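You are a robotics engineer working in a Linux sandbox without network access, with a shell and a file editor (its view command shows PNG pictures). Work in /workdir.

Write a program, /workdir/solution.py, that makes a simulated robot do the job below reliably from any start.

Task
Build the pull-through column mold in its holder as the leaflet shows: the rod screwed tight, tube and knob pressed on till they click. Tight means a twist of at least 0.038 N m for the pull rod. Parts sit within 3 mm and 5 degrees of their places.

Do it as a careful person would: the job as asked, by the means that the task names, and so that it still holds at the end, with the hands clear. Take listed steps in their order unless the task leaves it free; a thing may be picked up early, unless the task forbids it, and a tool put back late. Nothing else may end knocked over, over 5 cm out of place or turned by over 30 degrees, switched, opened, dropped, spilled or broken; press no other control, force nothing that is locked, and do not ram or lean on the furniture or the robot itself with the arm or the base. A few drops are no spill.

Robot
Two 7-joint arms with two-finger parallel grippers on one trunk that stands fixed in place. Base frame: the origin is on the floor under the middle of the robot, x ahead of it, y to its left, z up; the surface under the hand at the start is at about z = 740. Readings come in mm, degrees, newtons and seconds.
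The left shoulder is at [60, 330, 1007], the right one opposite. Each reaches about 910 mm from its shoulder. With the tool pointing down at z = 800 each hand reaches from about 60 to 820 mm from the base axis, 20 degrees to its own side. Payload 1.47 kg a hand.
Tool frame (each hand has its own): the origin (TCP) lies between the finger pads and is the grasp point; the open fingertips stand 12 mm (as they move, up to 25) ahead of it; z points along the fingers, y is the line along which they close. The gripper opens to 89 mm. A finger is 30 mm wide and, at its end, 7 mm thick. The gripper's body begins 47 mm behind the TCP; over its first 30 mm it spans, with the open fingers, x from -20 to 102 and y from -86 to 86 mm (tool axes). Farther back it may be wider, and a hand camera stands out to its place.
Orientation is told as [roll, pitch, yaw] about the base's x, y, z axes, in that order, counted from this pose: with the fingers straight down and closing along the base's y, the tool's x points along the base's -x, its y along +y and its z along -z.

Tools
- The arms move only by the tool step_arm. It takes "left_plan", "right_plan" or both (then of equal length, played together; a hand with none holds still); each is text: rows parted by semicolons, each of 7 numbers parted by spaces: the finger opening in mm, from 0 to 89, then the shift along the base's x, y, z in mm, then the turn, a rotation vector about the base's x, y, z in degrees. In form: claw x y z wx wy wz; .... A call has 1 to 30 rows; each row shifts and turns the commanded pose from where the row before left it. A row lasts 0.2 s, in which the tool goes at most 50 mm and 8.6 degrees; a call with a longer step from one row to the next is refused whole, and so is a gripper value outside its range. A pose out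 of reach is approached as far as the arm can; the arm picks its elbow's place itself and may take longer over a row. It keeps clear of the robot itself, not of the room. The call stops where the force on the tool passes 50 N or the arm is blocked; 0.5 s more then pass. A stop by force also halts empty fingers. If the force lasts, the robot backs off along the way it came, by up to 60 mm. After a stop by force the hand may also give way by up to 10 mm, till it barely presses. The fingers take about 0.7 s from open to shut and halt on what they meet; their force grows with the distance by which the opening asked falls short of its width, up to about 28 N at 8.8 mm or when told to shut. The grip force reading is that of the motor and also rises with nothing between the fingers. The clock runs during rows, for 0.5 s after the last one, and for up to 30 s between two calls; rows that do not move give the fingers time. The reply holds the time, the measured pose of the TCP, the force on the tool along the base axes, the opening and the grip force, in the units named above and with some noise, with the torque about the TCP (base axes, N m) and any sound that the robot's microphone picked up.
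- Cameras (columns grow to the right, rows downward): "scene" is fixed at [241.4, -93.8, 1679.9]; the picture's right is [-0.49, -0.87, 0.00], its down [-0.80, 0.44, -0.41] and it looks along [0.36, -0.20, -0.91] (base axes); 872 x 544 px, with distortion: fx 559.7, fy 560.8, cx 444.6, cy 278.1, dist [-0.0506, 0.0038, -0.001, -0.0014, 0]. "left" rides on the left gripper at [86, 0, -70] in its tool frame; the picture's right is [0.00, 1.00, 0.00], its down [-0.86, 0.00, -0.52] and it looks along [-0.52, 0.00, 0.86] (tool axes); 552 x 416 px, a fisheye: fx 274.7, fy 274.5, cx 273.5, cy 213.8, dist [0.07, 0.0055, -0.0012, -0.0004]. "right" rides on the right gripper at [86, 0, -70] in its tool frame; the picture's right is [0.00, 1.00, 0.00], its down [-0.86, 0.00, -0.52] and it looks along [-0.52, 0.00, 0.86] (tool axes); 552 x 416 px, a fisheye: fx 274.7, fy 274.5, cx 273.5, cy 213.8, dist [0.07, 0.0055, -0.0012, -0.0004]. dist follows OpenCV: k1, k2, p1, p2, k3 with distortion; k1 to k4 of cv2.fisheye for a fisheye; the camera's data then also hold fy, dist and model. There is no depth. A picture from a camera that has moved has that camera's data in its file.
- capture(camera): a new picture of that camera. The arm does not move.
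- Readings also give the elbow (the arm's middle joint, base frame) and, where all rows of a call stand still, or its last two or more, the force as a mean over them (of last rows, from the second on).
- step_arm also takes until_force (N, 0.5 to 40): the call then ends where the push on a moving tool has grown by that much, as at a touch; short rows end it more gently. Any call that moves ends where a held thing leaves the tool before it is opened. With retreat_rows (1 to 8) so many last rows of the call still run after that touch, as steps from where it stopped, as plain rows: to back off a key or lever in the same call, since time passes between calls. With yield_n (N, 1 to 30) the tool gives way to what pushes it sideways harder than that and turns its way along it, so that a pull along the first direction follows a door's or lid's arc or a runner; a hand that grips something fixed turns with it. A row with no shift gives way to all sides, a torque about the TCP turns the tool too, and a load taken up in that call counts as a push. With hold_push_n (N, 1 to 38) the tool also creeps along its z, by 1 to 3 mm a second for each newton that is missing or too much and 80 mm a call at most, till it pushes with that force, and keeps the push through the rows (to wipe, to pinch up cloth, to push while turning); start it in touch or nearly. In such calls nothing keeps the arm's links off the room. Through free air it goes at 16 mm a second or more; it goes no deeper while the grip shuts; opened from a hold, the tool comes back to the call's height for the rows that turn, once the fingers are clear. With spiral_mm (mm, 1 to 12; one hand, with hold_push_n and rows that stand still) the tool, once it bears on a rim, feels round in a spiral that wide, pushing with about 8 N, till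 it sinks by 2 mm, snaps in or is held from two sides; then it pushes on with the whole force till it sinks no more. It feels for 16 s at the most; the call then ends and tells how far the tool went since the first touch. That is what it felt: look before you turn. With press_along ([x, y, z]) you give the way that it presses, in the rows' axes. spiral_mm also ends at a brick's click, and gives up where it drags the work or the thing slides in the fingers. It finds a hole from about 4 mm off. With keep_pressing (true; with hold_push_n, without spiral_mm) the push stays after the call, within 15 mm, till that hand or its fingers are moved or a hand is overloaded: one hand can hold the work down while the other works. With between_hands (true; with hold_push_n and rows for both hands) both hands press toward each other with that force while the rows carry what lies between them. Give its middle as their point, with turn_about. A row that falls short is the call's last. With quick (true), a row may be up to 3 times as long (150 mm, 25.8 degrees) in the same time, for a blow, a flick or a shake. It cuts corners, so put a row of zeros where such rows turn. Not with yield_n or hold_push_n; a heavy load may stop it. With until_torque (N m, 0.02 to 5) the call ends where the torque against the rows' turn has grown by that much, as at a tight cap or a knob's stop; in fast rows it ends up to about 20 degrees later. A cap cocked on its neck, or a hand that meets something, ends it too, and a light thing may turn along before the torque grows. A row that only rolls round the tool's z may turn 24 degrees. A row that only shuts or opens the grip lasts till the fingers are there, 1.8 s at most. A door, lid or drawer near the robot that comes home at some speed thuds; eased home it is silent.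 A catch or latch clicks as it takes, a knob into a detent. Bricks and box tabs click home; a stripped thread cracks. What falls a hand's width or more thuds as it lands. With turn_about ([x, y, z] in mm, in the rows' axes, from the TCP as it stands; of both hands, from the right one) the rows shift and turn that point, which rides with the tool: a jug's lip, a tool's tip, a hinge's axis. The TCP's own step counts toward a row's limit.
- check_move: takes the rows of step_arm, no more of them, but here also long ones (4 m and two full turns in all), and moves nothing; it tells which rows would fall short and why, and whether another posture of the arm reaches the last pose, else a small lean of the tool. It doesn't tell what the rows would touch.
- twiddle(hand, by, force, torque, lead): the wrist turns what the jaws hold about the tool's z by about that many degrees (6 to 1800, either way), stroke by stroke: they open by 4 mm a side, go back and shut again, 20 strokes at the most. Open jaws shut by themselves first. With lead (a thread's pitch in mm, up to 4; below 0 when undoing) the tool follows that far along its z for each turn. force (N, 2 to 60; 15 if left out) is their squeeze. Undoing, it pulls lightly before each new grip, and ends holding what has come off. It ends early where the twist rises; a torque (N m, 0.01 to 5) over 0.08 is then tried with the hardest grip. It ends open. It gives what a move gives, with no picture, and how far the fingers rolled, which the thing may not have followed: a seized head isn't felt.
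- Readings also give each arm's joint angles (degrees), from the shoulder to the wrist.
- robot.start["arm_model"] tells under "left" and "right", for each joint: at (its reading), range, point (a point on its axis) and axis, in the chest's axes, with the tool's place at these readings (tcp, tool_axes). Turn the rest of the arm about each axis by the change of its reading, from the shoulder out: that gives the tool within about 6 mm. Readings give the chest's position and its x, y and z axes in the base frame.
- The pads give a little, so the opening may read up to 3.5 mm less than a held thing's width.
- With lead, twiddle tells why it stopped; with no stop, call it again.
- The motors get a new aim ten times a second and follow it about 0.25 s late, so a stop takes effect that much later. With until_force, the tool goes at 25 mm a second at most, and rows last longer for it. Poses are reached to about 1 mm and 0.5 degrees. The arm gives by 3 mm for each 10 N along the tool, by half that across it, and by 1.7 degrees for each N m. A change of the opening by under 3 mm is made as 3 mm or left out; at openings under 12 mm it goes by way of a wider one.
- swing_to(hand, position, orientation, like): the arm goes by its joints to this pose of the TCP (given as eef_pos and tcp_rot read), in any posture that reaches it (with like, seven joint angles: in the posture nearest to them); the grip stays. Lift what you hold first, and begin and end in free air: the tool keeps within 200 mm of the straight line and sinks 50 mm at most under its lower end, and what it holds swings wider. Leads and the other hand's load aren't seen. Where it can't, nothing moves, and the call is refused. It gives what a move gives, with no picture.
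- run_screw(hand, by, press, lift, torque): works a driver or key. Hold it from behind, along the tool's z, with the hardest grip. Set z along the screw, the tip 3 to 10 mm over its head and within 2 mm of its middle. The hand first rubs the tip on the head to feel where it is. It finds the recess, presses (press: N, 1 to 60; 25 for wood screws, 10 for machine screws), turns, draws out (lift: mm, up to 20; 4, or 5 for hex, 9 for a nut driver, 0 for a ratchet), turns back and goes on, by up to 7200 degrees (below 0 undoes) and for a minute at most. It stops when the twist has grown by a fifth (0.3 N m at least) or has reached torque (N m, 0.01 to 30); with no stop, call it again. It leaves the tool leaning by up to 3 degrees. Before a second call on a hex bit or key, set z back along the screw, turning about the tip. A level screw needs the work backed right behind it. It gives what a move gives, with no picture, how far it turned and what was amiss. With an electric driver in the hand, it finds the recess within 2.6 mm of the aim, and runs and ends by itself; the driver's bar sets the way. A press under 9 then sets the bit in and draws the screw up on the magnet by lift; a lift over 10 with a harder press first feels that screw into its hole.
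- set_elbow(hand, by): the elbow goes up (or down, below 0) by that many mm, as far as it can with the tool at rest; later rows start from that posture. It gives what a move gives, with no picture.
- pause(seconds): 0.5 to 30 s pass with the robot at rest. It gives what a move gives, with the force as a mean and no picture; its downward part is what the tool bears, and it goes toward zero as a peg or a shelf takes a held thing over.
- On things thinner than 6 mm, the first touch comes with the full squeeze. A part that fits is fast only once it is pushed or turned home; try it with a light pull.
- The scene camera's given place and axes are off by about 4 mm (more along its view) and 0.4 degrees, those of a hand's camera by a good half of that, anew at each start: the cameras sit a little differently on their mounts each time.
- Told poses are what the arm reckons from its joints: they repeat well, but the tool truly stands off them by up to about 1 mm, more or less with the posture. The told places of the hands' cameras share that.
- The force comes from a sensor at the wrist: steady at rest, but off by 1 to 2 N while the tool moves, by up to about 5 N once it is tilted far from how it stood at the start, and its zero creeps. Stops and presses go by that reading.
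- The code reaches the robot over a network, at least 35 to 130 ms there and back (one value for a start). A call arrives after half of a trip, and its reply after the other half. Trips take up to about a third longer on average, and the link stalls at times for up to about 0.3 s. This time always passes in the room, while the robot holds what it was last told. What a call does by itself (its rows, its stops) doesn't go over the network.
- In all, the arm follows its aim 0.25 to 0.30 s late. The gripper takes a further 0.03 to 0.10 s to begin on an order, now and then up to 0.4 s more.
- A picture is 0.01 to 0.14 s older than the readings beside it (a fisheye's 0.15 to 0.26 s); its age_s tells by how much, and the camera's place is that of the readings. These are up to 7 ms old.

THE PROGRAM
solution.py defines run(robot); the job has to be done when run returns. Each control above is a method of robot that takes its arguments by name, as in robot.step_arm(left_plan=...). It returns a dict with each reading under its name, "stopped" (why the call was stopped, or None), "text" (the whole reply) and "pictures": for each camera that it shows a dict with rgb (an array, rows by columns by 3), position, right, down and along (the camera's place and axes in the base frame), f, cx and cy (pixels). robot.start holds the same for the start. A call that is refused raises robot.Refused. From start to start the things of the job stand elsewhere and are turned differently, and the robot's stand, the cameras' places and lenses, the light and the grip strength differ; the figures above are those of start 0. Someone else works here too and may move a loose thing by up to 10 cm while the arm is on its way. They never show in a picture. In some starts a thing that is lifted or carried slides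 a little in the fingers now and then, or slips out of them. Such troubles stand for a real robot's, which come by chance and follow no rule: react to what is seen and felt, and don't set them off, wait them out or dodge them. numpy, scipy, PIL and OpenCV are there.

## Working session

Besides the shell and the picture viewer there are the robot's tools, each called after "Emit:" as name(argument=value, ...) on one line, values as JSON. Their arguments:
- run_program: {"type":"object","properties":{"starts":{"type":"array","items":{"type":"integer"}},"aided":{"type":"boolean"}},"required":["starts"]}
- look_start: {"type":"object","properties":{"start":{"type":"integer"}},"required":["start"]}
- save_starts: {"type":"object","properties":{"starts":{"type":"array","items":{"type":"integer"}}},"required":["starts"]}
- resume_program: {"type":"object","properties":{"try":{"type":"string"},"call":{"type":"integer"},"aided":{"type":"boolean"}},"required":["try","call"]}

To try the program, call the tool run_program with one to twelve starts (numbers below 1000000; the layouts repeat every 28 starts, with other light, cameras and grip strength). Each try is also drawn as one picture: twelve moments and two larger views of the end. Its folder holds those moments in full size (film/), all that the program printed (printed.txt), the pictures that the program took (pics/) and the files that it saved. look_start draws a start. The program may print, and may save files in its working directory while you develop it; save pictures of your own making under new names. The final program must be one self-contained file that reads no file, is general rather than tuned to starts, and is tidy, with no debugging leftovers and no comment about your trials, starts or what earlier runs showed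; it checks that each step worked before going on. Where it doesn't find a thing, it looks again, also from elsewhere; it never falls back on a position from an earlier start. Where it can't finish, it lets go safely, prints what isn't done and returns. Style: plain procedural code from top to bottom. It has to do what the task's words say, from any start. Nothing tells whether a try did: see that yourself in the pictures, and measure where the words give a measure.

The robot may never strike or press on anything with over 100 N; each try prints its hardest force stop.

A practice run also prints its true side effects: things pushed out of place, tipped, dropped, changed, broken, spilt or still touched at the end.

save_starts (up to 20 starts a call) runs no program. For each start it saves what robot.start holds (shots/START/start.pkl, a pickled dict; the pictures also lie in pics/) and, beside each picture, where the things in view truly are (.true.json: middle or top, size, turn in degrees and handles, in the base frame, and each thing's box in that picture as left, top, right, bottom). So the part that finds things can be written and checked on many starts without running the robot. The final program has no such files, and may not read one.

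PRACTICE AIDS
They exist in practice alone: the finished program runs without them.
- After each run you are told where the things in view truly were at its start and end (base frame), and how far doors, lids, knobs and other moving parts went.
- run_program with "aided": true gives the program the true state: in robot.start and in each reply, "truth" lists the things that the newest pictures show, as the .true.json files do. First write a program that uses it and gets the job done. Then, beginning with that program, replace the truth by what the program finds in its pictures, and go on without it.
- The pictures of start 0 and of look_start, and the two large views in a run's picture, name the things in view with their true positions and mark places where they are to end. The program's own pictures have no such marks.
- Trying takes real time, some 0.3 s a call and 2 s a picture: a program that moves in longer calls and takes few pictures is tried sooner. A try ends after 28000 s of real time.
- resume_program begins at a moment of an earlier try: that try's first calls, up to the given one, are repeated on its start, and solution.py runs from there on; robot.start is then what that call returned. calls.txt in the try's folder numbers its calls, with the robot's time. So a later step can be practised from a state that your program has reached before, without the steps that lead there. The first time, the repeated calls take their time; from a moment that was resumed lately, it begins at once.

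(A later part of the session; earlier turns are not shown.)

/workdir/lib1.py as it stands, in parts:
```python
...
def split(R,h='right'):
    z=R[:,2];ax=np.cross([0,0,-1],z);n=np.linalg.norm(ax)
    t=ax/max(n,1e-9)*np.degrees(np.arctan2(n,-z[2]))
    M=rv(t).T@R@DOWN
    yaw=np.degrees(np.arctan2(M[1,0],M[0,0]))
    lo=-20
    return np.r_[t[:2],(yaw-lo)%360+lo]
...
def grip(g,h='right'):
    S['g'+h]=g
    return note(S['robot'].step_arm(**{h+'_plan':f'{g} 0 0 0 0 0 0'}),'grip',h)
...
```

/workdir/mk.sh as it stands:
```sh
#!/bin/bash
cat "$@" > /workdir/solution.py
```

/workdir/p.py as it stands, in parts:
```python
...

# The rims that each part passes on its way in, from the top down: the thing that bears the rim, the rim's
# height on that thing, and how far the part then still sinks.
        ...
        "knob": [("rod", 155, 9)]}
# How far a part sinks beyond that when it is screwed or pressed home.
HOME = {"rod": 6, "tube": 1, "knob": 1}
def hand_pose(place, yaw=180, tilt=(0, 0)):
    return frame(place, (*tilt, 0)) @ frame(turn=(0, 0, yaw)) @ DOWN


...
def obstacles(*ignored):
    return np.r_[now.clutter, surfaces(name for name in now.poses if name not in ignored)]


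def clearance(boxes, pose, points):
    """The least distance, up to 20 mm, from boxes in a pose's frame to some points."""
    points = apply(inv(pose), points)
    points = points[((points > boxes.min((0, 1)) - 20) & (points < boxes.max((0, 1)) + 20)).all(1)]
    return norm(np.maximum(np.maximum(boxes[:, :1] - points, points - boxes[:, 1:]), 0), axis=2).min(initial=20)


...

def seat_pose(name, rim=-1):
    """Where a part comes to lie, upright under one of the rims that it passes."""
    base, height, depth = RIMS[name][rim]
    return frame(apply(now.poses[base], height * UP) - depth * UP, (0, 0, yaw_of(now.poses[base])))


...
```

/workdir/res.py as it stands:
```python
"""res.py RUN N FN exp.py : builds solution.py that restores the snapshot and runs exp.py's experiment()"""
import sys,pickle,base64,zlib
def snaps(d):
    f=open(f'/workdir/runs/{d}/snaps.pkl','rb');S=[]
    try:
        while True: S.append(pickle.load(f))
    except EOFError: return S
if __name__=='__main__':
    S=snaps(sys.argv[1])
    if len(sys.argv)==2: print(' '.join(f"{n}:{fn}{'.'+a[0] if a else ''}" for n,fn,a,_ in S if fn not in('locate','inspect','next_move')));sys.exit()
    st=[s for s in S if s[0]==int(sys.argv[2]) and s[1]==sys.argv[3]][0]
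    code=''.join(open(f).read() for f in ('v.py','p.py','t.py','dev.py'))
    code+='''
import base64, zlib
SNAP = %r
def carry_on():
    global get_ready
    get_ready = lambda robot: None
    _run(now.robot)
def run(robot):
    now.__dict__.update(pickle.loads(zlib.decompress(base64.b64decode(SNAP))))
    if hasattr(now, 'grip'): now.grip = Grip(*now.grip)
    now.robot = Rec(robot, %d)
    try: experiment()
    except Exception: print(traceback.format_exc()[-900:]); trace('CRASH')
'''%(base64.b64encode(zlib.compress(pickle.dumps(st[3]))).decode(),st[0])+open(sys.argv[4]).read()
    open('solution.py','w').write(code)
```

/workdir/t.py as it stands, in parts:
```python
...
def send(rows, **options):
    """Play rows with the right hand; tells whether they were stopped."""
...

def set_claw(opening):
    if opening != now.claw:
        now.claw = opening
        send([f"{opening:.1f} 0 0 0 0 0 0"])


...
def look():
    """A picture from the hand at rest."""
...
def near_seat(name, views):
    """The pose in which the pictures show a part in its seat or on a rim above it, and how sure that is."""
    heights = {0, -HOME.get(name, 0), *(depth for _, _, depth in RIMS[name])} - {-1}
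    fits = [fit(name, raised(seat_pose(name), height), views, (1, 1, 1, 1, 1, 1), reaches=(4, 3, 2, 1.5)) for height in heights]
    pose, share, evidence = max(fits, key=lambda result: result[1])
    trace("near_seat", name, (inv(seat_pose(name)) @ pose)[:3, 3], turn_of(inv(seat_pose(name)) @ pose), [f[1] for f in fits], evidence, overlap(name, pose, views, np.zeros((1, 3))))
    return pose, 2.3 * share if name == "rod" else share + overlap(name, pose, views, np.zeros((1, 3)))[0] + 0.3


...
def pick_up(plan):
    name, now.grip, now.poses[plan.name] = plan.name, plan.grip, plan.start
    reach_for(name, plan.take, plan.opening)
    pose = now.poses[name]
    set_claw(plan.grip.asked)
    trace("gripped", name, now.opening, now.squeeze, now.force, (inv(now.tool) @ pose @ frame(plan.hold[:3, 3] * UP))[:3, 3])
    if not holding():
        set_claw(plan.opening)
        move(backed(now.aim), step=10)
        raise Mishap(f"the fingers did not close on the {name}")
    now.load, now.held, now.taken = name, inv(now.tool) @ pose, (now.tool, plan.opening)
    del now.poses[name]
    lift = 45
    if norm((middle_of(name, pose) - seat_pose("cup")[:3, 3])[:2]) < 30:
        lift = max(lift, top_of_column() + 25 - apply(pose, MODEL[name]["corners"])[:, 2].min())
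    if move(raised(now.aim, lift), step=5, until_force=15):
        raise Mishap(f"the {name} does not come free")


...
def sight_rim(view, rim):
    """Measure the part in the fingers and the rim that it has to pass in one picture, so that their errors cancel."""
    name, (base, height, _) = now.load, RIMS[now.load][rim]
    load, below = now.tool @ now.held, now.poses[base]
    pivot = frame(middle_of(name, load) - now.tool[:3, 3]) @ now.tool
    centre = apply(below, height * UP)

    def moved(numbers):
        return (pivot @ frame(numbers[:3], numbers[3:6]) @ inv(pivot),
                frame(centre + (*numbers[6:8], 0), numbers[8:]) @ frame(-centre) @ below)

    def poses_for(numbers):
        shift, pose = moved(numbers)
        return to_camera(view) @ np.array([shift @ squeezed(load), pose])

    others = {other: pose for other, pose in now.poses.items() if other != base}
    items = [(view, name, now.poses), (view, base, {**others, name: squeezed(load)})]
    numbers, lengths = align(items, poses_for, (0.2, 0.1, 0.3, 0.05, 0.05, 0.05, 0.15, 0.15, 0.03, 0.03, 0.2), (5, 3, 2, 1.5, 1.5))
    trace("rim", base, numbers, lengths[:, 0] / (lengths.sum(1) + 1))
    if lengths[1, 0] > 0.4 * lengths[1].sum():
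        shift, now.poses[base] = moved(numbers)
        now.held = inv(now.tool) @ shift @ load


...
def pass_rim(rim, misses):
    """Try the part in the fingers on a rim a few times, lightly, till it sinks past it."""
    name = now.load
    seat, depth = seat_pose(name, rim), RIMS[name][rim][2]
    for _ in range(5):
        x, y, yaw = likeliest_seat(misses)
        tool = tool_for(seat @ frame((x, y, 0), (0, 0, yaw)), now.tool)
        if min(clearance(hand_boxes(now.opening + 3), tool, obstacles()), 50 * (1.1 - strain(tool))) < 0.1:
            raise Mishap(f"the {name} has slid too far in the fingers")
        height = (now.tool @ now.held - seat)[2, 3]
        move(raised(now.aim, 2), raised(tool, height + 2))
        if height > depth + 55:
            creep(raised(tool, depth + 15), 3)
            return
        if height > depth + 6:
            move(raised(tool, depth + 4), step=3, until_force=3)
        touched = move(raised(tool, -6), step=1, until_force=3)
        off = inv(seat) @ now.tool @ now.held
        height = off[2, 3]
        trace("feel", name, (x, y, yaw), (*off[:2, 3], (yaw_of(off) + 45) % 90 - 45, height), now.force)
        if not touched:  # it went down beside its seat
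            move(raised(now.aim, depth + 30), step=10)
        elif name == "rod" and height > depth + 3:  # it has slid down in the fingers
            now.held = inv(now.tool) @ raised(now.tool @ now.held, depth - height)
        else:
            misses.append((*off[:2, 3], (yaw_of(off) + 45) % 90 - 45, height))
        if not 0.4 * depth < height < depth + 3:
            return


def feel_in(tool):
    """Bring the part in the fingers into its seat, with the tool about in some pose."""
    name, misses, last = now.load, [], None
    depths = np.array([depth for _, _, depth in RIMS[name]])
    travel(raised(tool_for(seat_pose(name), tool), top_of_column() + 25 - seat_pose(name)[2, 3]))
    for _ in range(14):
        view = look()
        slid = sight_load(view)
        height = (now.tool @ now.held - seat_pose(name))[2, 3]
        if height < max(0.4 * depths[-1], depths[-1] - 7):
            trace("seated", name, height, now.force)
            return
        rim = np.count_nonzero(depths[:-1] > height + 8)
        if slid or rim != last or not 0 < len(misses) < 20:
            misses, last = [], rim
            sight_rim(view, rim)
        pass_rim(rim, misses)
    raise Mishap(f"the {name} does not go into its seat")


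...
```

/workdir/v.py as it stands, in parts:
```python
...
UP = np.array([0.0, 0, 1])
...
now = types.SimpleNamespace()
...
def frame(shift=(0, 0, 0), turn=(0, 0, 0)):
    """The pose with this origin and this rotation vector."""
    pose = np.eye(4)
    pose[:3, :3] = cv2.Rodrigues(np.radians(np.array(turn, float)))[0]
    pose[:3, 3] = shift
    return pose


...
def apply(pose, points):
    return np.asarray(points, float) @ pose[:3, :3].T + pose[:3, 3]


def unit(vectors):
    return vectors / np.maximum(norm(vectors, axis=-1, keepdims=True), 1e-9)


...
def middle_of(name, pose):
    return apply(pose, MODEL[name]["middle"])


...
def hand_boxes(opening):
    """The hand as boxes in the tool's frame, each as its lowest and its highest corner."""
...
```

```bash
cd /workdir && cat > q12.py <<'E'
from rep import *
import re
rows=collections.defaultdict(list)
for d in sorted(glob.glob('runs/02[1789]_*')):
    L=[l.split(' ',2) for l in open(d+'/log.txt')];plan=None;F=[]
    for n,k,r in [l for l in L if len(l)==3]:
        v=[list(map(float,x.split())) for x in re.findall(r'[\[(]([-\d. ]+)[\])]',r)]
        if k=='plan' and v: plan=v
        if k=='gripped': F=[]
        if k=='feel': F.append(v[1])
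        if k=='seated' and F:
            put=plan[1];T=hand_pose(put[:3],put[3],put[4:]);x=unit(-T[:3,0]*(1,1,0))[:2]
            o=np.array(F[-1][:2]);pitch=np.degrees(np.arcsin(T[2,0]))
            rows[r.split()[0]].append((d[5:],len(F),put[3],pitch,o@x,o@(x[::-1]*(-1,1)),*o,F[-1][2],F[0][3]))
for r in sorted(rows['tube'],key=lambda r:(r[2]//45,r[3])): print(r[0],*['%.1f'%x for x in r[1:]])
for k,v in rows.items():
    A=np.array([r[1:] for r in v]);print(k,len(A),'pecks',A[:,0].mean().round(1),A[:,0].max(),'mean',A[:,3:8].mean(0),'sd',A[:,3:8].std(0))
E
python q12.py
```

```text
027_start17 4.0 90.0 -45.0 1.3 0.4 -0.4 1.3 -0.3 14.0
028_start23 4.0 90.0 -45.0 0.7 -0.1 0.1 0.7 -0.0 13.0
027_start15 3.0 89.5 -30.0 1.2 -0.9 0.9 1.2 0.1 13.6
027_start25 1.0 89.9 -30.0 0.5 -0.1 0.1 0.5 -0.2 -0.6
021_start12 4.0 89.9 -30.0 -0.1 0.4 -0.4 -0.1 0.0 13.3
021_start13 3.0 90.3 -60.0 0.7 -0.3 0.3 0.7 0.1 13.9
021_start7 5.0 90.2 -30.0 0.9 -0.0 0.0 0.9 -0.2 12.5
029_start23 1.0 90.1 -30.0 0.5 0.6 -0.6 0.5 -0.2 -0.7
021_start10 5.0 90.0 -30.0 0.8 0.3 -0.3 0.8 -0.1 13.6
021_start9 4.0 269.5 -60.0 1.3 -0.3 -0.3 -1.3 0.1 12.8
021_start8 4.0 269.6 -60.0 1.3 0.1 0.1 -1.4 0.5 14.0
027_start20 5.0 269.6 -45.0 1.2 -0.2 -0.2 -1.2 -0.1 13.6
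028_start28 7.0 269.9 -45.0 0.8 0.1 0.1 -0.8 -0.3 13.3
029_start32 18.0 269.9 -45.0 1.5 -0.4 -0.4 -1.5 0.8 13.6
029_start4 16.0 270.0 -45.0 2.2 -0.4 -0.4 -2.2 0.0 14.3
021_start11 10.0 269.5 -30.0 0.4 0.0 0.0 -0.5 0.1 13.8
028_start22 14.0 269.8 -30.0 0.8 -0.1 -0.1 -0.8 0.1 13.2
021_start2 5.0 269.9 -30.0 1.2 0.1 0.1 -1.2 -0.2 13.2
029_start30 3.0 269.9 -30.0 1.1 0.3 0.3 -1.1 0.1 13.2
027_start16 8.0 269.9 -30.0 1.3 -0.4 -0.4 -1.3 -0.5 13.6
021_start1 1.0 270.0 45.0 0.5 -0.1 -0.1 -0.5 0.1 -2.3
028_start27 1.0 269.9 45.0 0.3 -0.8 -0.8 -0.3 -0.1 -1.1
029_start19 6.0 269.7 45.0 0.0 -1.0 -1.0 -0.0 -0.3 10.2
029_start29 1.0 269.5 45.0 -0.7 0.7 0.7 0.7 0.1 -2.5
021_start6 1.0 269.9 60.0 -0.1 0.4 0.4 0.1 0.1 -1.7
027_start21 1.0 269.9 60.0 0.2 0.3 0.3 -0.2 -0.2 -1.6
027_start24 7.0 270.1 -45.0 1.4 -0.8 -0.8 -1.4 0.1 13.4
021_start3 1.0 270.1 -45.0 -0.2 -0.1 -0.1 0.2 0.0 4.8
028_start18 1.0 270.0 -45.0 0.1 -0.1 -0.1 -0.1 0.0 0.8
029_start31 10.0 270.0 -45.0 1.3 0.0 0.0 -1.3 0.2 13.6
029_start33 5.0 270.2 -30.0 1.4 -0.7 -0.7 -1.4 -0.4 13.2
021_start14 5.0 270.2 -30.0 0.8 -0.7 -0.7 -0.8 -0.1 12.3
028_start19 4.0 270.4 45.0 0.1 -0.6 -0.6 -0.1 -0.0 11.1
027_start26 3.0 270.0 60.0 -0.2 0.4 0.4 0.2 -0.0 10.5
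cup 38 pecks 2.0 5.0 mean [ 0.17 -0.09 -0.16  0.07 -0.02] sd [0.44 0.43 0.43 0.45 0.19]
screen 36 pecks 2.4 10.0 mean [ 0.34 -0.04 -0.31  0.04 -0.01] sd [0.46 0.41 0.45 0.44 0.2 ]
rod 35 pecks 1.7 18.0 mean [-0.13  0.19  0.14 -0.17  0.04] sd [0.48 0.43 0.49 0.42 0.21]
tube 34 pecks 5.0 18.0 mean [ 0.73 -0.12 -0.13 -0.34 -0.02] sd [0.62 0.44 0.43 0.9  0.24]
lid 33 pecks 3.0 46.0 mean [-0.25 -0.02  0.26  0.02  0.03] sd [0.31 0.22 0.3  0.22 0.15]
cone 33 pecks 3.1 21.0 mean [-0.08 -0.1   0.1   0.09 10.27] sd [ 0.41  0.41  0.4   0.42 15.48]
knob 33 pecks 1.1 2.0 mean [-0.31 -0.05  0.31  0.05  5.43] sd [ 0.36  0.27  0.36  0.27 14.71]
```

```bash
cd /workdir && cat > q13.py <<'E'
import numpy as np,sys
from numpy.linalg import norm
def grid(*axes): return np.stack(np.meshgrid(*axes, indexing="ij"), -1).reshape(-1, len(axes)).astype(float)
span=np.arange(-15,16)/5;seats=grid(span,span,span[9:22:2])
def likeliest(misses,sig,rad,st,hs,yw,ys):
    chance=np.exp(-((seats/(sig,sig,ys))**2).sum(1)/2)
    if misses:
        M=np.array(misses);off=np.abs(seats[:,None]-M[:,:3])
        away=off[...,:2].max(2)+off[...,2]*yw
        chance*=(1-st*np.exp(-(away/rad)**2)).prod(1)
        levels=[M[:,3]-np.minimum(away,c) for c in (0,1.5,3)]
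        chance*=sum((1/(1+((l.T-l.mean(1))/hs)**2)).prod(0) for l in levels)
    return seats[chance.argmax()]
def sim(P,bias,ch,N=60):
    out=[]
    for s in range(N):
        r=np.random.default_rng(s);T=r.normal((0,bias,0),(.4,.5,.2));M=[]
        for k in range(1,41):
            a=likeliest(M[-25:],*P);p=a+r.normal(0,(.45,.55,.12));e=np.abs(p-T);away=e[:2].max()+.3*e[2]
            if away<.55: break
            M.append((*(p+r.normal(0,.1,3)*(1,1,.3)),min(away-.55,ch)*.85+r.normal(0,.25)))
        out.append(k)
    return '%.1f/%d/%d'%(np.mean(out),np.percentile(out,90),max(out))
Ps=[(1,.6,.7,.4,.5,.5),(1,.8,.7,.4,.5,.5),(1.3,.8,.8,.4,.5,.3),(1,.7,.9,.4,.3,.3),(1.3,.6,.9,.4,.3,.3),(1.3,1.0,.7,.4,.3,.3),(1.3,.7,.9,.3,.3,.3),(1.3,.7,.9,.6,.3,.3)]
for P in Ps[int(sys.argv[1])::2]: print(P,[sim(P,b,c) for b,c in ((0,0),(0,2),(1,2),(1.6,2),(1,0))],flush=True)
E
(OMP_NUM_THREADS=1 python q13.py 0 > w/o0.txt & OMP_NUM_THREADS=1 python q13.py 1 > w/o1.txt; wait); cat w/o0.txt w/o1.txt
```

```text
(1, 0.6, 0.7, 0.4, 0.5, 0.5) ['4.6/10/27', '3.5/7/18', '5.2/11/22', '8.5/13/21', '12.1/28/40']
(1.3, 0.8, 0.8, 0.4, 0.5, 0.3) ['9.3/27/40', '4.2/9/15', '4.1/7/9', '6.7/12/17', '10.5/24/40']
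(1.3, 0.6, 0.9, 0.4, 0.3, 0.3) ['7.9/25/40', '3.6/8/12', '4.7/7/15', '7.4/13/19', '13.5/37/40']
(1.3, 0.7, 0.9, 0.3, 0.3, 0.3) ['10.6/31/40', '3.8/8/10', '4.6/7/17', '6.9/12/21', '12.7/31/40']
(1, 0.8, 0.7, 0.4, 0.5, 0.5) ['5.6/12/40', '3.5/7/15', '5.8/12/19', '7.8/14/23', '13.6/40/40']
(1, 0.7, 0.9, 0.4, 0.3, 0.3) ['6.3/17/37', '3.7/7/13', '4.6/8/15', '7.5/12/24', '11.5/29/40']
(1.3, 1.0, 0.7, 0.4, 0.3, 0.3) ['11.4/40/40', '4.7/9/17', '4.4/7/14', '5.8/10/15', '13.8/35/40']
(1.3, 0.7, 0.9, 0.6, 0.3, 0.3) ['9.0/28/40', '4.3/9/25', '4.5/8/16', '7.0/11/19', '13.8/38/40']
```

```bash
cd /workdir && python - <<'E'
s=open('p.py').read()
a=s.index('# The rims that each');b=s.index('# How far a part sinks beyond')
s=s[:a]+'''# The rims that each part passes on its way in, from the top down: the thing that bears the rim, the rim's height
# on that thing, how far the part then still sinks, and how much of that may be left for it to count as past.
Rim = collections.namedtuple("Rim", "base height depth past")
RIMS = {
    "cup": [Rim("holder", 20, 10, 4)],
    "screen": [Rim("cup", 9, 4, 1.6)],
    "rod": [Rim("screen", 20, 4, 1.6)],
    "tube": [Rim("cup", 25, 15, 7)],
    "lid": [Rim("tube", 100, 6, 4.3)],
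    "cone": [Rim("rod", 145, 55, 22), Rim("lid", 16, 14, 7)],
    "knob": [Rim("rod", 155, 9, 3.6)],
}
'''+s[b:]
s=s.replace('''def seat_pose(name, rim=-1):
    """Where a part comes to lie, upright under one of the rims that it passes."""
    base, height, depth = RIMS[name][rim]
''','''def seat_pose(name, rim=None):
    """Where a part comes to lie, upright under the last of its rims or under another one."""
    base, height, depth, _ = rim or RIMS[name][-1]
''')
open('p.py','w').write(s)
s=open('t.py').read()
s=s.replace("*(depth for _, _, depth in RIMS[name])}","*(rim.depth for rim in RIMS[name])}")
s=s.replace('''    name, (base, height, _) = now.load, RIMS[now.load][rim]
    load, below = now.tool @ now.held, now.poses[base]
    pivot = frame(middle_of(name, load) - now.tool[:3, 3]) @ now.tool
    centre = apply(below, height * UP)
''','''    name, base = now.load, rim.base
    load, below = now.tool @ now.held, now.poses[base]
    pivot = frame(middle_of(name, load) - now.tool[:3, 3]) @ now.tool
    centre = apply(below, rim.height * UP)
''')
s=s.replace('''    name = now.load
    seat, depth = seat_pose(name, rim), RIMS[name][rim][2]
''','''    name, seat, depth = now.load, seat_pose(now.load, rim), rim.depth
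''')
s=s.replace("clearance(hand_boxes(now.opening + 3), tool, obstacles())","clearance(hand_boxes(now.opening), tool, obstacles(rim.base))")
s=s.replace("if not 0.4 * depth < height < depth + 3:","if not rim.past < height < depth + 3:")
s=s.replace('''    depths = np.array([depth for _, _, depth in RIMS[name]])
''','')
s=s.replace("for _ in range(14):\n        view = look()","for _ in range(16):\n        view = look()")
s=s.replace("if height < max(0.4 * depths[-1], depths[-1] - 7):","if height < RIMS[name][-1].past:")
s=s.replace('''        rim = np.count_nonzero(depths[:-1] > height + 8)
        if slid or rim != last or not 0 < len(misses) < 20:''','''        rim = RIMS[name][0 if height > RIMS[name][0].depth - 8 else -1]
        if slid or rim != last or not 0 < len(misses) < 30:''')
s=s.replace('''def set_claw(opening):
    if opening != now.claw:
        now.claw = opening
        send([f"{opening:.1f} 0 0 0 0 0 0"])
''','''def set_claw(opening, gently=False):
    if opening != now.claw:
        now.claw = opening
        send([f"{opening + more:.1f} 0 0 0 0 0 0" for more in ((12, 8, 4, 0, 0) if gently else [0])])
''')
s=s.replace("    set_claw(plan.grip.asked)\n","    set_claw(plan.grip.asked, gently=plan.grip.asked > 0)\n")
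open('t.py','w').write(s)
E
grep -n "RIMS\|seat_pose(name, " v.py p.py t.py | cut -c1-160; ./mk.sh v.py p.py t.py dev.py
```

```text
p.py:28:RIMS = {
p.py:108:def seat_pose(name, rim=None):
p.py:110:    base, height, depth, _ = rim or RIMS[name][-1]
t.py:140:    heights = {0, -HOME.get(name, 0), *(rim.depth for rim in RIMS[name])} - {-1}
t.py:382:        if height < RIMS[name][-1].past:
t.py:385:        rim = RIMS[name][0 if height > RIMS[name][0].depth - 8 else -1]
```

Emit:
run_program(starts=[29,34,35,36,37,38,39,40,41,42])

```text
start 29: the program ran to its end; ended at 690 s after 332 calls; force stops 0; side effects: none; picture: runs/030_start29/film.png
truly, at the start (base frame, mm): foot cup middle [592.0, -152.0, 752.0], turned -55.0 degrees; pattern screen middle [441.0, -313.0, 750.0], turned -174.0 degrees; guide lid middle [472.0, -178.0, 748.0], turned -34.0 degrees; pouring cone middle [598.0, -538.0, 757.0], turned 33.0 degrees; pull rod middle [562.0, -404.0, 821.0], turned 91.0 degrees; square tube middle [354.0, -157.0, 765.0], turned 95.0 degrees; pull knob middle [618.0, -590.0, 751.0], turned 30.0 degrees; bottle cap middle [543.0, 30.0, 755.0], turned 90.0 degrees; dripper middle [483.0, 60.0, 752.0], turned 90.0 degrees; parts block middle [563.0, -436.0, 755.0], turned -89.0 degrees; bottle cap middle [608.0, 30.0, 755.0], turned 90.0 degrees; dripper middle [483.0, 120.0, 752.0], turned 90.0 degrees; bottle cap middle [673.0, 30.0, 755.0], turned 90.0 degrees; dripper middle [483.0, 180.0, 752.0], turned 90.0 degrees; column mold leaflet middle [822.0, -396.0, 873.0], turned -84.0 degrees
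truly, at the end (base frame, mm): foot cup middle [589.0, -280.0, 762.0], turned -90.0 degrees; pattern screen middle [589.0, -280.0, 765.0], turned -179.0 degrees; guide lid middle [588.0, -280.0, 861.0], turned 0.0 degrees; pouring cone middle [589.0, -280.0, 877.0], turned 74.0 degrees; pull rod middle [589.0, -280.0, 843.0], turned 94.0 degrees; square tube middle [589.0, -280.0, 809.0], turned -90.0 degrees; pull knob middle [589.0, -280.0, 921.0], turned 38.0 degrees; rosemary scent bottle middle [498.0, 395.0, 788.0], turned -87.0 degrees; parts block middle [563.0, -436.0, 755.0], turned -89.0 degrees; spearmint scent bottle middle [588.0, 415.0, 788.0], turned -86.0 degrees; dripper middle [483.0, 180.0, 752.0], turned 90.0 degrees; notched rail middle [473.0, 605.0, 750.0], turned -90.0 degrees; eucalyptus scent bottle middle [683.0, 385.0, 788.0], turned -96.0 degrees; notched rail middle [525.0, 605.0, 750.0], turned -90.0 degrees; dripper middle [483.0, 120.0, 752.0], turned 90.0 degrees
Mishap: the cup has slipped from the fingers.
The column mold is built.

start 34: the program ran to its end; ended at 726 s after 344 calls; force stops 0; side effects: none; picture: runs/030_start34/film.png
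truly, at the start (base frame, mm): foot cup middle [671.0, -443.0, 752.0], turned -120.0 degrees; pattern screen middle [428.0, -331.0, 750.0], turned -29.0 degrees; guide lid middle [594.0, -89.0, 748.0], turned -45.0 degrees; pouring cone middle [506.0, -295.0, 762.0], turned 34.0 degrees; pull rod middle [567.0, -441.0, 821.0], turned 87.0 degrees; square tube middle [404.0, -163.0, 765.0], turned 175.0 degrees; pull knob middle [548.0, -182.0, 751.0], turned -41.0 degrees; parts block middle [566.0, -473.0, 755.0], turned -93.0 degrees; dripper middle [483.0, 60.0, 752.0], turned 90.0 degrees; bottle cap middle [543.0, 30.0, 755.0], turned 90.0 degrees; dripper middle [483.0, 120.0, 752.0], turned 90.0 degrees; bottle cap middle [608.0, 30.0, 755.0], turned 90.0 degrees; dripper middle [483.0, 180.0, 752.0], turned 90.0 degrees; bottle cap middle [673.0, 30.0, 755.0], turned 90.0 degrees
truly, at the end (base frame, mm): foot cup middle [589.0, -280.0, 762.0], turned -90.0 degrees; pattern screen middle [589.0, -280.0, 765.0], turned 1.0 degrees; guide lid middle [588.0, -280.0, 861.0], turned -90.0 degrees; pouring cone middle [588.0, -280.0, 877.0], turned 60.0 degrees; pull rod middle [589.0, -280.0, 843.0], turned 87.0 degrees; square tube middle [589.0, -280.0, 809.0], turned -90.0 degrees; pull knob middle [589.0, -280.0, 921.0], turned -36.0 degrees; rosemary scent bottle middle [498.0, 395.0, 788.0], turned -87.0 degrees; parts block middle [566.0, -473.0, 755.0], turned -93.0 degrees; spearmint scent bottle middle [588.0, 415.0, 788.0], turned -86.0 degrees; dripper middle [483.0, 180.0, 752.0], turned 90.0 degrees; notched rail middle [473.0, 605.0, 750.0], turned -90.0 degrees; eucalyptus scent bottle middle [683.0, 385.0, 788.0], turned -96.0 degrees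; notched rail middle [525.0, 605.0, 750.0], turned -90.0 degrees; dripper middle [483.0, 120.0, 752.0], turned 90.0 degrees
Mishap: the fingers did not close on the knob.
The column mold is built.

start 35: the program ran to its end; ended at 631 s after 291 calls; force stops 0; side effects: none; picture: runs/030_start35/film.png
truly, at the start (base frame, mm): foot cup middle [518.0, -194.0, 752.0], turned 170.0 degrees; pattern screen middle [550.0, -81.0, 750.0], turned 1.0 degrees; guide lid middle [435.0, -532.0, 748.0], turned 171.0 degrees; pouring cone middle [414.0, -349.0, 762.0], turned 46.0 degrees; pull rod middle [652.0, -501.0, 821.0], turned 67.0 degrees; square tube middle [696.0, -297.0, 765.0], turned -38.0 degrees; pull knob middle [620.0, -436.0, 751.0], turned 88.0 degrees; dripper middle [483.0, 10.0, 752.0], turned 90.0 degrees; bottle cap middle [543.0, -20.0, 755.0], turned 90.0 degrees; dripper middle [483.0, 70.0, 752.0], turned 90.0 degrees; bottle cap middle [608.0, -20.0, 755.0], turned 90.0 degrees; dripper middle [483.0, 130.0, 752.0], turned 90.0 degrees; bottle cap middle [673.0, -20.0, 755.0], turned 90.0 degrees; parts block middle [639.0, -531.0, 755.0], turned -113.0 degrees; rosemary scent bottle middle [498.0, 345.0, 788.0], turned -87.0 degrees
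truly, at the end (base frame, mm): foot cup middle [588.0, -330.0, 762.0], turned 180.0 degrees; pattern screen middle [588.0, -330.0, 765.0], turned -89.0 degrees; guide lid middle [588.0, -330.0, 861.0], turned -180.0 degrees; pouring cone middle [589.0, -330.0, 877.0], turned 46.0 degrees; pull rod middle [588.0, -330.0, 843.0], turned 69.0 degrees; square tube middle [588.0, -330.0, 809.0], turned 90.0 degrees; pull knob middle [588.0, -330.0, 921.0], turned 109.0 degrees; rosemary scent bottle middle [498.0, 345.0, 788.0], turned -87.0 degrees; spearmint scent bottle middle [588.0, 365.0, 788.0], turned -86.0 degrees; parts block middle [639.0, -531.0, 755.0], turned -112.0 degrees; notched rail middle [473.0, 555.0, 750.0], turned -90.0 degrees; notched rail middle [525.0, 555.0, 750.0], turned -90.0 degrees; dripper middle [483.0, 130.0, 752.0], turned 90.0 degrees; eucalyptus scent bottle middle [683.0, 335.0, 788.0], turned -96.0 degrees
The column mold is built.

start 36: the program ran to its end; ended at 1199 s after 661 calls; force stops 0; side effects: none; picture: runs/030_start36/film.png
truly, at the start (base frame, mm): foot cup middle [337.0, -264.0, 752.0], turned 161.0 degrees; pattern screen middle [371.0, -377.0, 750.0], turned -104.0 degrees; guide lid middle [383.0, -512.0, 748.0], turned 68.0 degrees; pouring cone middle [716.0, -144.0, 762.0], turned 153.0 degrees; pull rod middle [529.0, -490.0, 821.0], turned 82.0 degrees; square tube middle [714.0, -232.0, 765.0], turned -116.0 degrees; pull knob middle [730.0, -338.0, 751.0], turned 163.0 degrees; dripper middle [483.0, 10.0, 752.0], turned 90.0 degrees; bottle cap middle [543.0, -20.0, 755.0], turned 90.0 degrees; dripper middle [483.0, 70.0, 752.0], turned 90.0 degrees; bottle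 cap middle [608.0, -20.0, 755.0], turned 90.0 degrees; dripper middle [483.0, 130.0, 752.0], turned 90.0 degrees; parts block middle [525.0, -522.0, 755.0], turned -98.0 degrees; bottle cap middle [673.0, -20.0, 755.0], turned 90.0 degrees
truly, at the end (base frame, mm): foot cup middle [589.0, -330.0, 762.0], turned -180.0 degrees; pattern screen middle [589.0, -330.0, 765.0], turned -90.0 degrees; guide lid middle [589.0, -330.0, 861.0], turned 90.0 degrees; pouring cone middle [590.0, -330.0, 877.0], turned 126.0 degrees; pull rod middle [589.0, -330.0, 843.0], turned 81.0 degrees; square tube middle [589.0, -330.0, 809.0], turned -90.0 degrees; pull knob middle [589.0, -330.0, 921.0], turned -177.0 degrees; rosemary scent bottle middle [498.0, 345.0, 788.0], turned -87.0 degrees; parts block middle [525.0, -522.0, 755.0], turned -98.0 degrees; spearmint scent bottle middle [588.0, 365.0, 788.0], turned -86.0 degrees; notched rail middle [473.0, 555.0, 750.0], turned -90.0 degrees; notched rail middle [525.0, 555.0, 750.0], turned -90.0 degrees; dripper middle [483.0, 130.0, 752.0], turned 90.0 degrees; eucalyptus scent bottle middle [683.0, 335.0, 788.0], turned -96.0 degrees
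Mishap: the knob has slipped from the fingers.
Mishap: the knob does not go into its seat.
The column mold is built.

start 37: the program ran to its end; ended at 702 s after 328 calls; force stops 0; side effects: none; picture: runs/030_start37/film.png
truly, at the start (base frame, mm): foot cup middle [607.0, -89.0, 752.0], turned -47.0 degrees; pattern screen middle [738.0, -340.0, 750.0], turned 170.0 degrees; guide lid middle [501.0, -413.0, 748.0], turned 111.0 degrees; pouring cone middle [759.0, -471.0, 762.0], turned 173.0 degrees; pull rod middle [678.0, -423.0, 821.0], turned 114.0 degrees; square tube middle [739.0, -113.0, 765.0], turned -59.0 degrees; pull knob middle [486.0, -346.0, 751.0], turned -74.0 degrees; dripper middle [533.0, 60.0, 752.0], turned 90.0 degrees; bottle cap middle [593.0, 30.0, 755.0], turned 90.0 degrees; dripper middle [533.0, 120.0, 752.0], turned 90.0 degrees; parts block middle [692.0, -452.0, 755.0], turned -66.0 degrees; dripper middle [533.0, 180.0, 752.0], turned 90.0 degrees; bottle cap middle [658.0, 30.0, 755.0], turned 90.0 degrees
truly, at the end (base frame, mm): foot cup middle [639.0, -279.0, 762.0], turned -90.0 degrees; guide lid middle [638.0, -279.0, 861.0], turned 90.0 degrees; pouring cone middle [639.0, -279.0, 877.0], turned 177.0 degrees; pull rod middle [639.0, -279.0, 843.0], turned 115.0 degrees; square tube middle [639.0, -279.0, 809.0], turned 90.0 degrees; pull knob middle [639.0, -279.0, 921.0], turned -78.0 degrees; rosemary scent bottle middle [548.0, 395.0, 788.0], turned -87.0 degrees; spearmint scent bottle middle [638.0, 415.0, 788.0], turned -86.0 degrees; parts block middle [692.0, -452.0, 755.0], turned -66.0 degrees; dripper middle [533.0, 180.0, 752.0], turned 90.0 degrees; notched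 rail middle [523.0, 605.0, 750.0], turned -90.0 degrees
Mishap: the fingers met something on their way to the lid.
The column mold is built.

start 38: the program ran to its end; ended at 689 s after 321 calls; force stops 0; side effects: none; picture: runs/030_start38/film.png
truly, at the start (base frame, mm): foot cup middle [447.0, -356.0, 752.0], turned -102.0 degrees; pattern screen middle [429.0, -167.0, 750.0], turned 172.0 degrees; guide lid middle [687.0, -263.0, 748.0], turned -142.0 degrees; pouring cone middle [662.0, -653.0, 762.0], turned 127.0 degrees; pull rod middle [662.0, -487.0, 821.0], turned 75.0 degrees; square tube middle [563.0, -197.0, 765.0], turned 98.0 degrees; pull knob middle [365.0, -530.0, 751.0], turned 88.0 degrees; dripper middle [483.0, 20.0, 752.0], turned 90.0 degrees; dripper middle [483.0, -40.0, 752.0], turned 90.0 degrees; dripper middle [483.0, 80.0, 752.0], turned 90.0 degrees; bottle cap middle [543.0, -70.0, 755.0], turned 90.0 degrees; bottle cap middle [608.0, -70.0, 755.0], turned 90.0 degrees; bottle cap middle [673.0, -70.0, 755.0], turned 90.0 degrees; rosemary scent bottle middle [498.0, 295.0, 788.0], turned -87.0 degrees
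truly, at the end (base frame, mm): foot cup middle [589.0, -380.0, 762.0], turned -90.0 degrees; pattern screen middle [589.0, -380.0, 765.0], turned -179.0 degrees; guide lid middle [589.0, -380.0, 861.0], turned -180.0 degrees; pouring cone middle [589.0, -380.0, 877.0], turned 133.0 degrees; pull rod middle [589.0, -380.0, 843.0], turned 76.0 degrees; square tube middle [589.0, -380.0, 809.0], turned -90.0 degrees; pull knob middle [589.0, -380.0, 921.0], turned 87.0 degrees; rosemary scent bottle middle [498.0, 295.0, 788.0], turned -87.0 degrees; notched rail middle [473.0, 505.0, 750.0], turned -90.0 degrees; spearmint scent bottle middle [588.0, 315.0, 788.0], turned -86.0 degrees; notched rail middle [525.0, 505.0, 750.0], turned -90.0 degrees; parts block middle [653.0, -518.0, 755.0], turned -105.0 degrees; light slat middle [498.0, 628.0, 749.0], turned 0.0 degrees
Mishap: the fingers did not close on the knob.
The column mold is built.

start 39: the program ran to its end; ended at 901 s after 440 calls; force stops 0; side effects: none; picture: runs/030_start39/film.png
truly, at the start (base frame, mm): foot cup middle [511.0, -120.0, 752.0], turned -54.0 degrees; pattern screen middle [503.0, -223.0, 750.0], turned 91.0 degrees; guide lid middle [679.0, -342.0, 748.0], turned -93.0 degrees; pouring cone middle [460.0, -386.0, 762.0], turned 17.0 degrees; pull rod middle [641.0, -420.0, 821.0], turned 59.0 degrees; square tube middle [694.0, -113.0, 765.0], turned -86.0 degrees; pull knob middle [733.0, -445.0, 751.0], turned 111.0 degrees; dripper middle [483.0, 60.0, 752.0], turned 90.0 degrees; bottle cap middle [543.0, 30.0, 755.0], turned 90.0 degrees; dripper middle [483.0, 120.0, 752.0], turned 90.0 degrees; bottle cap middle [608.0, 30.0, 755.0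], turned 90.0 degrees; dripper middle [483.0, 180.0, 752.0], turned 90.0 degrees; parts block middle [624.0, -448.0, 755.0], turned -121.0 degrees; bottle cap middle [673.0, 30.0, 755.0], turned 90.0 degrees
truly, at the end (base frame, mm): foot cup middle [589.0, -280.0, 762.0], turned -90.0 degrees; pattern screen middle [589.0, -280.0, 765.0], turned 91.0 degrees; guide lid middle [588.0, -280.0, 861.0], turned -90.0 degrees; pouring cone middle [589.0, -280.0, 877.0], turned 17.0 degrees; pull rod middle [589.0, -280.0, 843.0], turned 60.0 degrees; square tube middle [589.0, -280.0, 809.0], turned 90.0 degrees; pull knob middle [589.0, -280.0, 921.0], turned -32.0 degrees; rosemary scent bottle middle [498.0, 395.0, 788.0], turned -87.0 degrees; spearmint scent bottle middle [588.0, 415.0, 788.0], turned -86.0 degrees; parts block middle [624.0, -448.0, 755.0], turned -121.0 degrees; dripper middle [483.0, 180.0, 752.0], turned 90.0 degrees; notched rail middle [473.0, 605.0, 750.0], turned -90.0 degrees; notched rail middle [525.0, 605.0, 750.0], turned -90.0 degrees; eucalyptus scent bottle middle [683.0, 385.0, 788.0], turned -96.0 degrees; dripper middle [483.0, 120.0, 752.0], turned 90.0 degrees
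Mishap: the cup is no longer where it was.
Mishap: the knob is no longer where it was.
Mishap: the knob is no longer where it was.
Mishap: the knob has slipped from the fingers.
The column mold is built.

start 40: the program ran to its end; ended at 1017 s after 489 calls; force stops 0; side effects: none; picture: runs/030_start40/film.png
truly, at the start (base frame, mm): foot cup middle [820.0, -255.0, 752.0], turned -106.0 degrees; pattern screen middle [751.0, -141.0, 750.0], turned -94.0 degrees; guide lid middle [472.0, -299.0, 748.0], turned 27.0 degrees; pouring cone middle [575.0, -508.0, 757.0], turned 111.0 degrees; pull rod middle [622.0, -417.0, 821.0], turned 116.0 degrees; square tube middle [479.0, -88.0, 765.0], turned 76.0 degrees; pull knob middle [537.0, -215.0, 751.0], turned 3.0 degrees; dripper middle [583.0, 60.0, 752.0], turned 90.0 degrees; bottle cap middle [643.0, 30.0, 755.0], turned 90.0 degrees; dripper middle [583.0, 120.0, 752.0], turned 90.0 degrees; dripper middle [583.0, 180.0, 752.0], turned 90.0 degrees; bottle cap middle [708.0, 30.0, 755.0], turned 90.0 degrees; parts block middle [636.0, -446.0, 755.0], turned -64.0 degrees; bottle cap middle [773.0, 30.0, 755.0], turned 90.0 degrees
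truly, at the end (base frame, mm): foot cup middle [688.0, -280.0, 762.0], turned 0.0 degrees; pattern screen middle [688.0, -280.0, 765.0], turned 1.0 degrees; guide lid middle [688.0, -280.0, 861.0], turned 0.0 degrees; pouring cone middle [689.0, -280.0, 877.0], turned 90.0 degrees; pull rod middle [688.0, -280.0, 843.0], turned 117.0 degrees; square tube middle [688.0, -280.0, 809.0], turned -90.0 degrees; pull knob middle [688.0, -280.0, 921.0], turned -1.0 degrees; rosemary scent bottle middle [598.0, 395.0, 788.0], turned -87.0 degrees; parts block middle [636.0, -446.0, 755.0], turned -64.0 degrees; spearmint scent bottle middle [688.0, 415.0, 788.0], turned -86.0 degrees
Mishap: the screen does not go into its seat.
The column mold is built.

start 41: the program ran to its end; ended at 764 s after 366 calls; force stops 0; side effects: none; picture: runs/030_start41/film.png
truly, at the start (base frame, mm): foot cup middle [516.0, -106.0, 752.0], turned 149.0 degrees; pattern screen middle [695.0, -311.0, 750.0], turned -16.0 degrees; guide lid middle [704.0, -408.0, 748.0], turned -117.0 degrees; pouring cone middle [405.0, -296.0, 762.0], turned -119.0 degrees; pull rod middle [661.0, -499.0, 821.0], turned 61.0 degrees; square tube middle [627.0, -114.0, 765.0], turned 90.0 degrees; pull knob middle [463.0, -455.0, 751.0], turned -138.0 degrees; dripper middle [483.0, 10.0, 752.0], turned 90.0 degrees; bottle cap middle [543.0, -20.0, 755.0], turned 90.0 degrees; dripper middle [483.0, 70.0, 752.0], turned 90.0 degrees; bottle cap middle [608.0, -20.0, 755.0], turned 90.0 degrees; parts block middle [645.0, -528.0, 755.0], turned -119.0 degrees; dripper middle [483.0, 130.0, 752.0], turned 90.0 degrees; bottle cap middle [673.0, -20.0, 755.0], turned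 90.0 degrees
truly, at the end (base frame, mm): foot cup middle [589.0, -329.0, 762.0], turned -180.0 degrees; pattern screen middle [589.0, -329.0, 765.0], turned -89.0 degrees; guide lid middle [588.0, -329.0, 861.0], turned -180.0 degrees; pouring cone middle [589.0, -329.0, 877.0], turned -112.0 degrees; pull rod middle [589.0, -329.0, 843.0], turned 65.0 degrees; square tube middle [589.0, -329.0, 809.0], turned -90.0 degrees; pull knob middle [589.0, -329.0, 921.0], turned -138.0 degrees; rosemary scent bottle middle [498.0, 345.0, 788.0], turned -87.0 degrees; spearmint scent bottle middle [588.0, 365.0, 788.0], turned -86.0 degrees; parts block middle [645.0, -528.0, 755.0], turned -119.0 degrees; notched rail middle [473.0, 555.0, 750.0], turned -90.0 degrees; notched rail middle [525.0, 555.0, 750.0], turned -90.0 degrees; dripper middle [483.0, 130.0, 752.0], turned 90.0 degrees; eucalyptus scent bottle middle [683.0, 335.0, 788.0], turned -96.0 degrees
Mishap: the cup has slipped from the fingers.
The column mold is built.

start 42: the program ran to its end; ended at 636 s after 290 calls; force stops 0; side effects: none; picture: runs/030_start42/film.png
truly, at the start (base frame, mm): foot cup middle [406.0, -190.0, 752.0], turned -142.0 degrees; pattern screen middle [733.0, -45.0, 750.0], turned -126.0 degrees; guide lid middle [619.0, -415.0, 748.0], turned -141.0 degrees; pouring cone middle [548.0, -280.0, 762.0], turned -11.0 degrees; pull rod middle [702.0, -435.0, 821.0], turned 102.0 degrees; square tube middle [660.0, -124.0, 765.0], turned 77.0 degrees; pull knob middle [773.0, -237.0, 751.0], turned -177.0 degrees; dripper middle [533.0, 60.0, 752.0], turned 90.0 degrees; bottle cap middle [593.0, 30.0, 755.0], turned 90.0 degrees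; dripper middle [533.0, 120.0, 752.0], turned 90.0 degrees; bottle cap middle [658.0, 30.0, 755.0], turned 90.0 degrees; dripper middle [533.0, 180.0, 752.0], turned 90.0 degrees; bottle cap middle [723.0, 30.0, 755.0], turned 90.0 degrees; rosemary scent bottle middle [548.0, 395.0, 788.0], turned -87.0 degrees
truly, at the end (base frame, mm): foot cup middle [638.0, -280.0, 762.0], turned -180.0 degrees; pattern screen middle [639.0, -280.0, 765.0], turned -89.0 degrees; guide lid middle [639.0, -280.0, 861.0], turned 180.0 degrees; pouring cone middle [639.0, -280.0, 877.0], turned 24.0 degrees; pull rod middle [639.0, -280.0, 843.0], turned 103.0 degrees; square tube middle [638.0, -280.0, 809.0], turned 90.0 degrees; pull knob middle [639.0, -280.0, 921.0], turned 134.0 degrees; rosemary scent bottle middle [548.0, 395.0, 788.0], turned -87.0 degrees; spearmint scent bottle middle [638.0, 415.0, 788.0], turned -86.0 degrees; dripper middle [533.0, 180.0, 752.0], turned 90.0 degrees; parts block middle [708.0, -467.0, 755.0], turned -78.0 degrees; notched rail middle [523.0, 605.0, 750.0], turned -90.0 degrees
The column mold is built.
```

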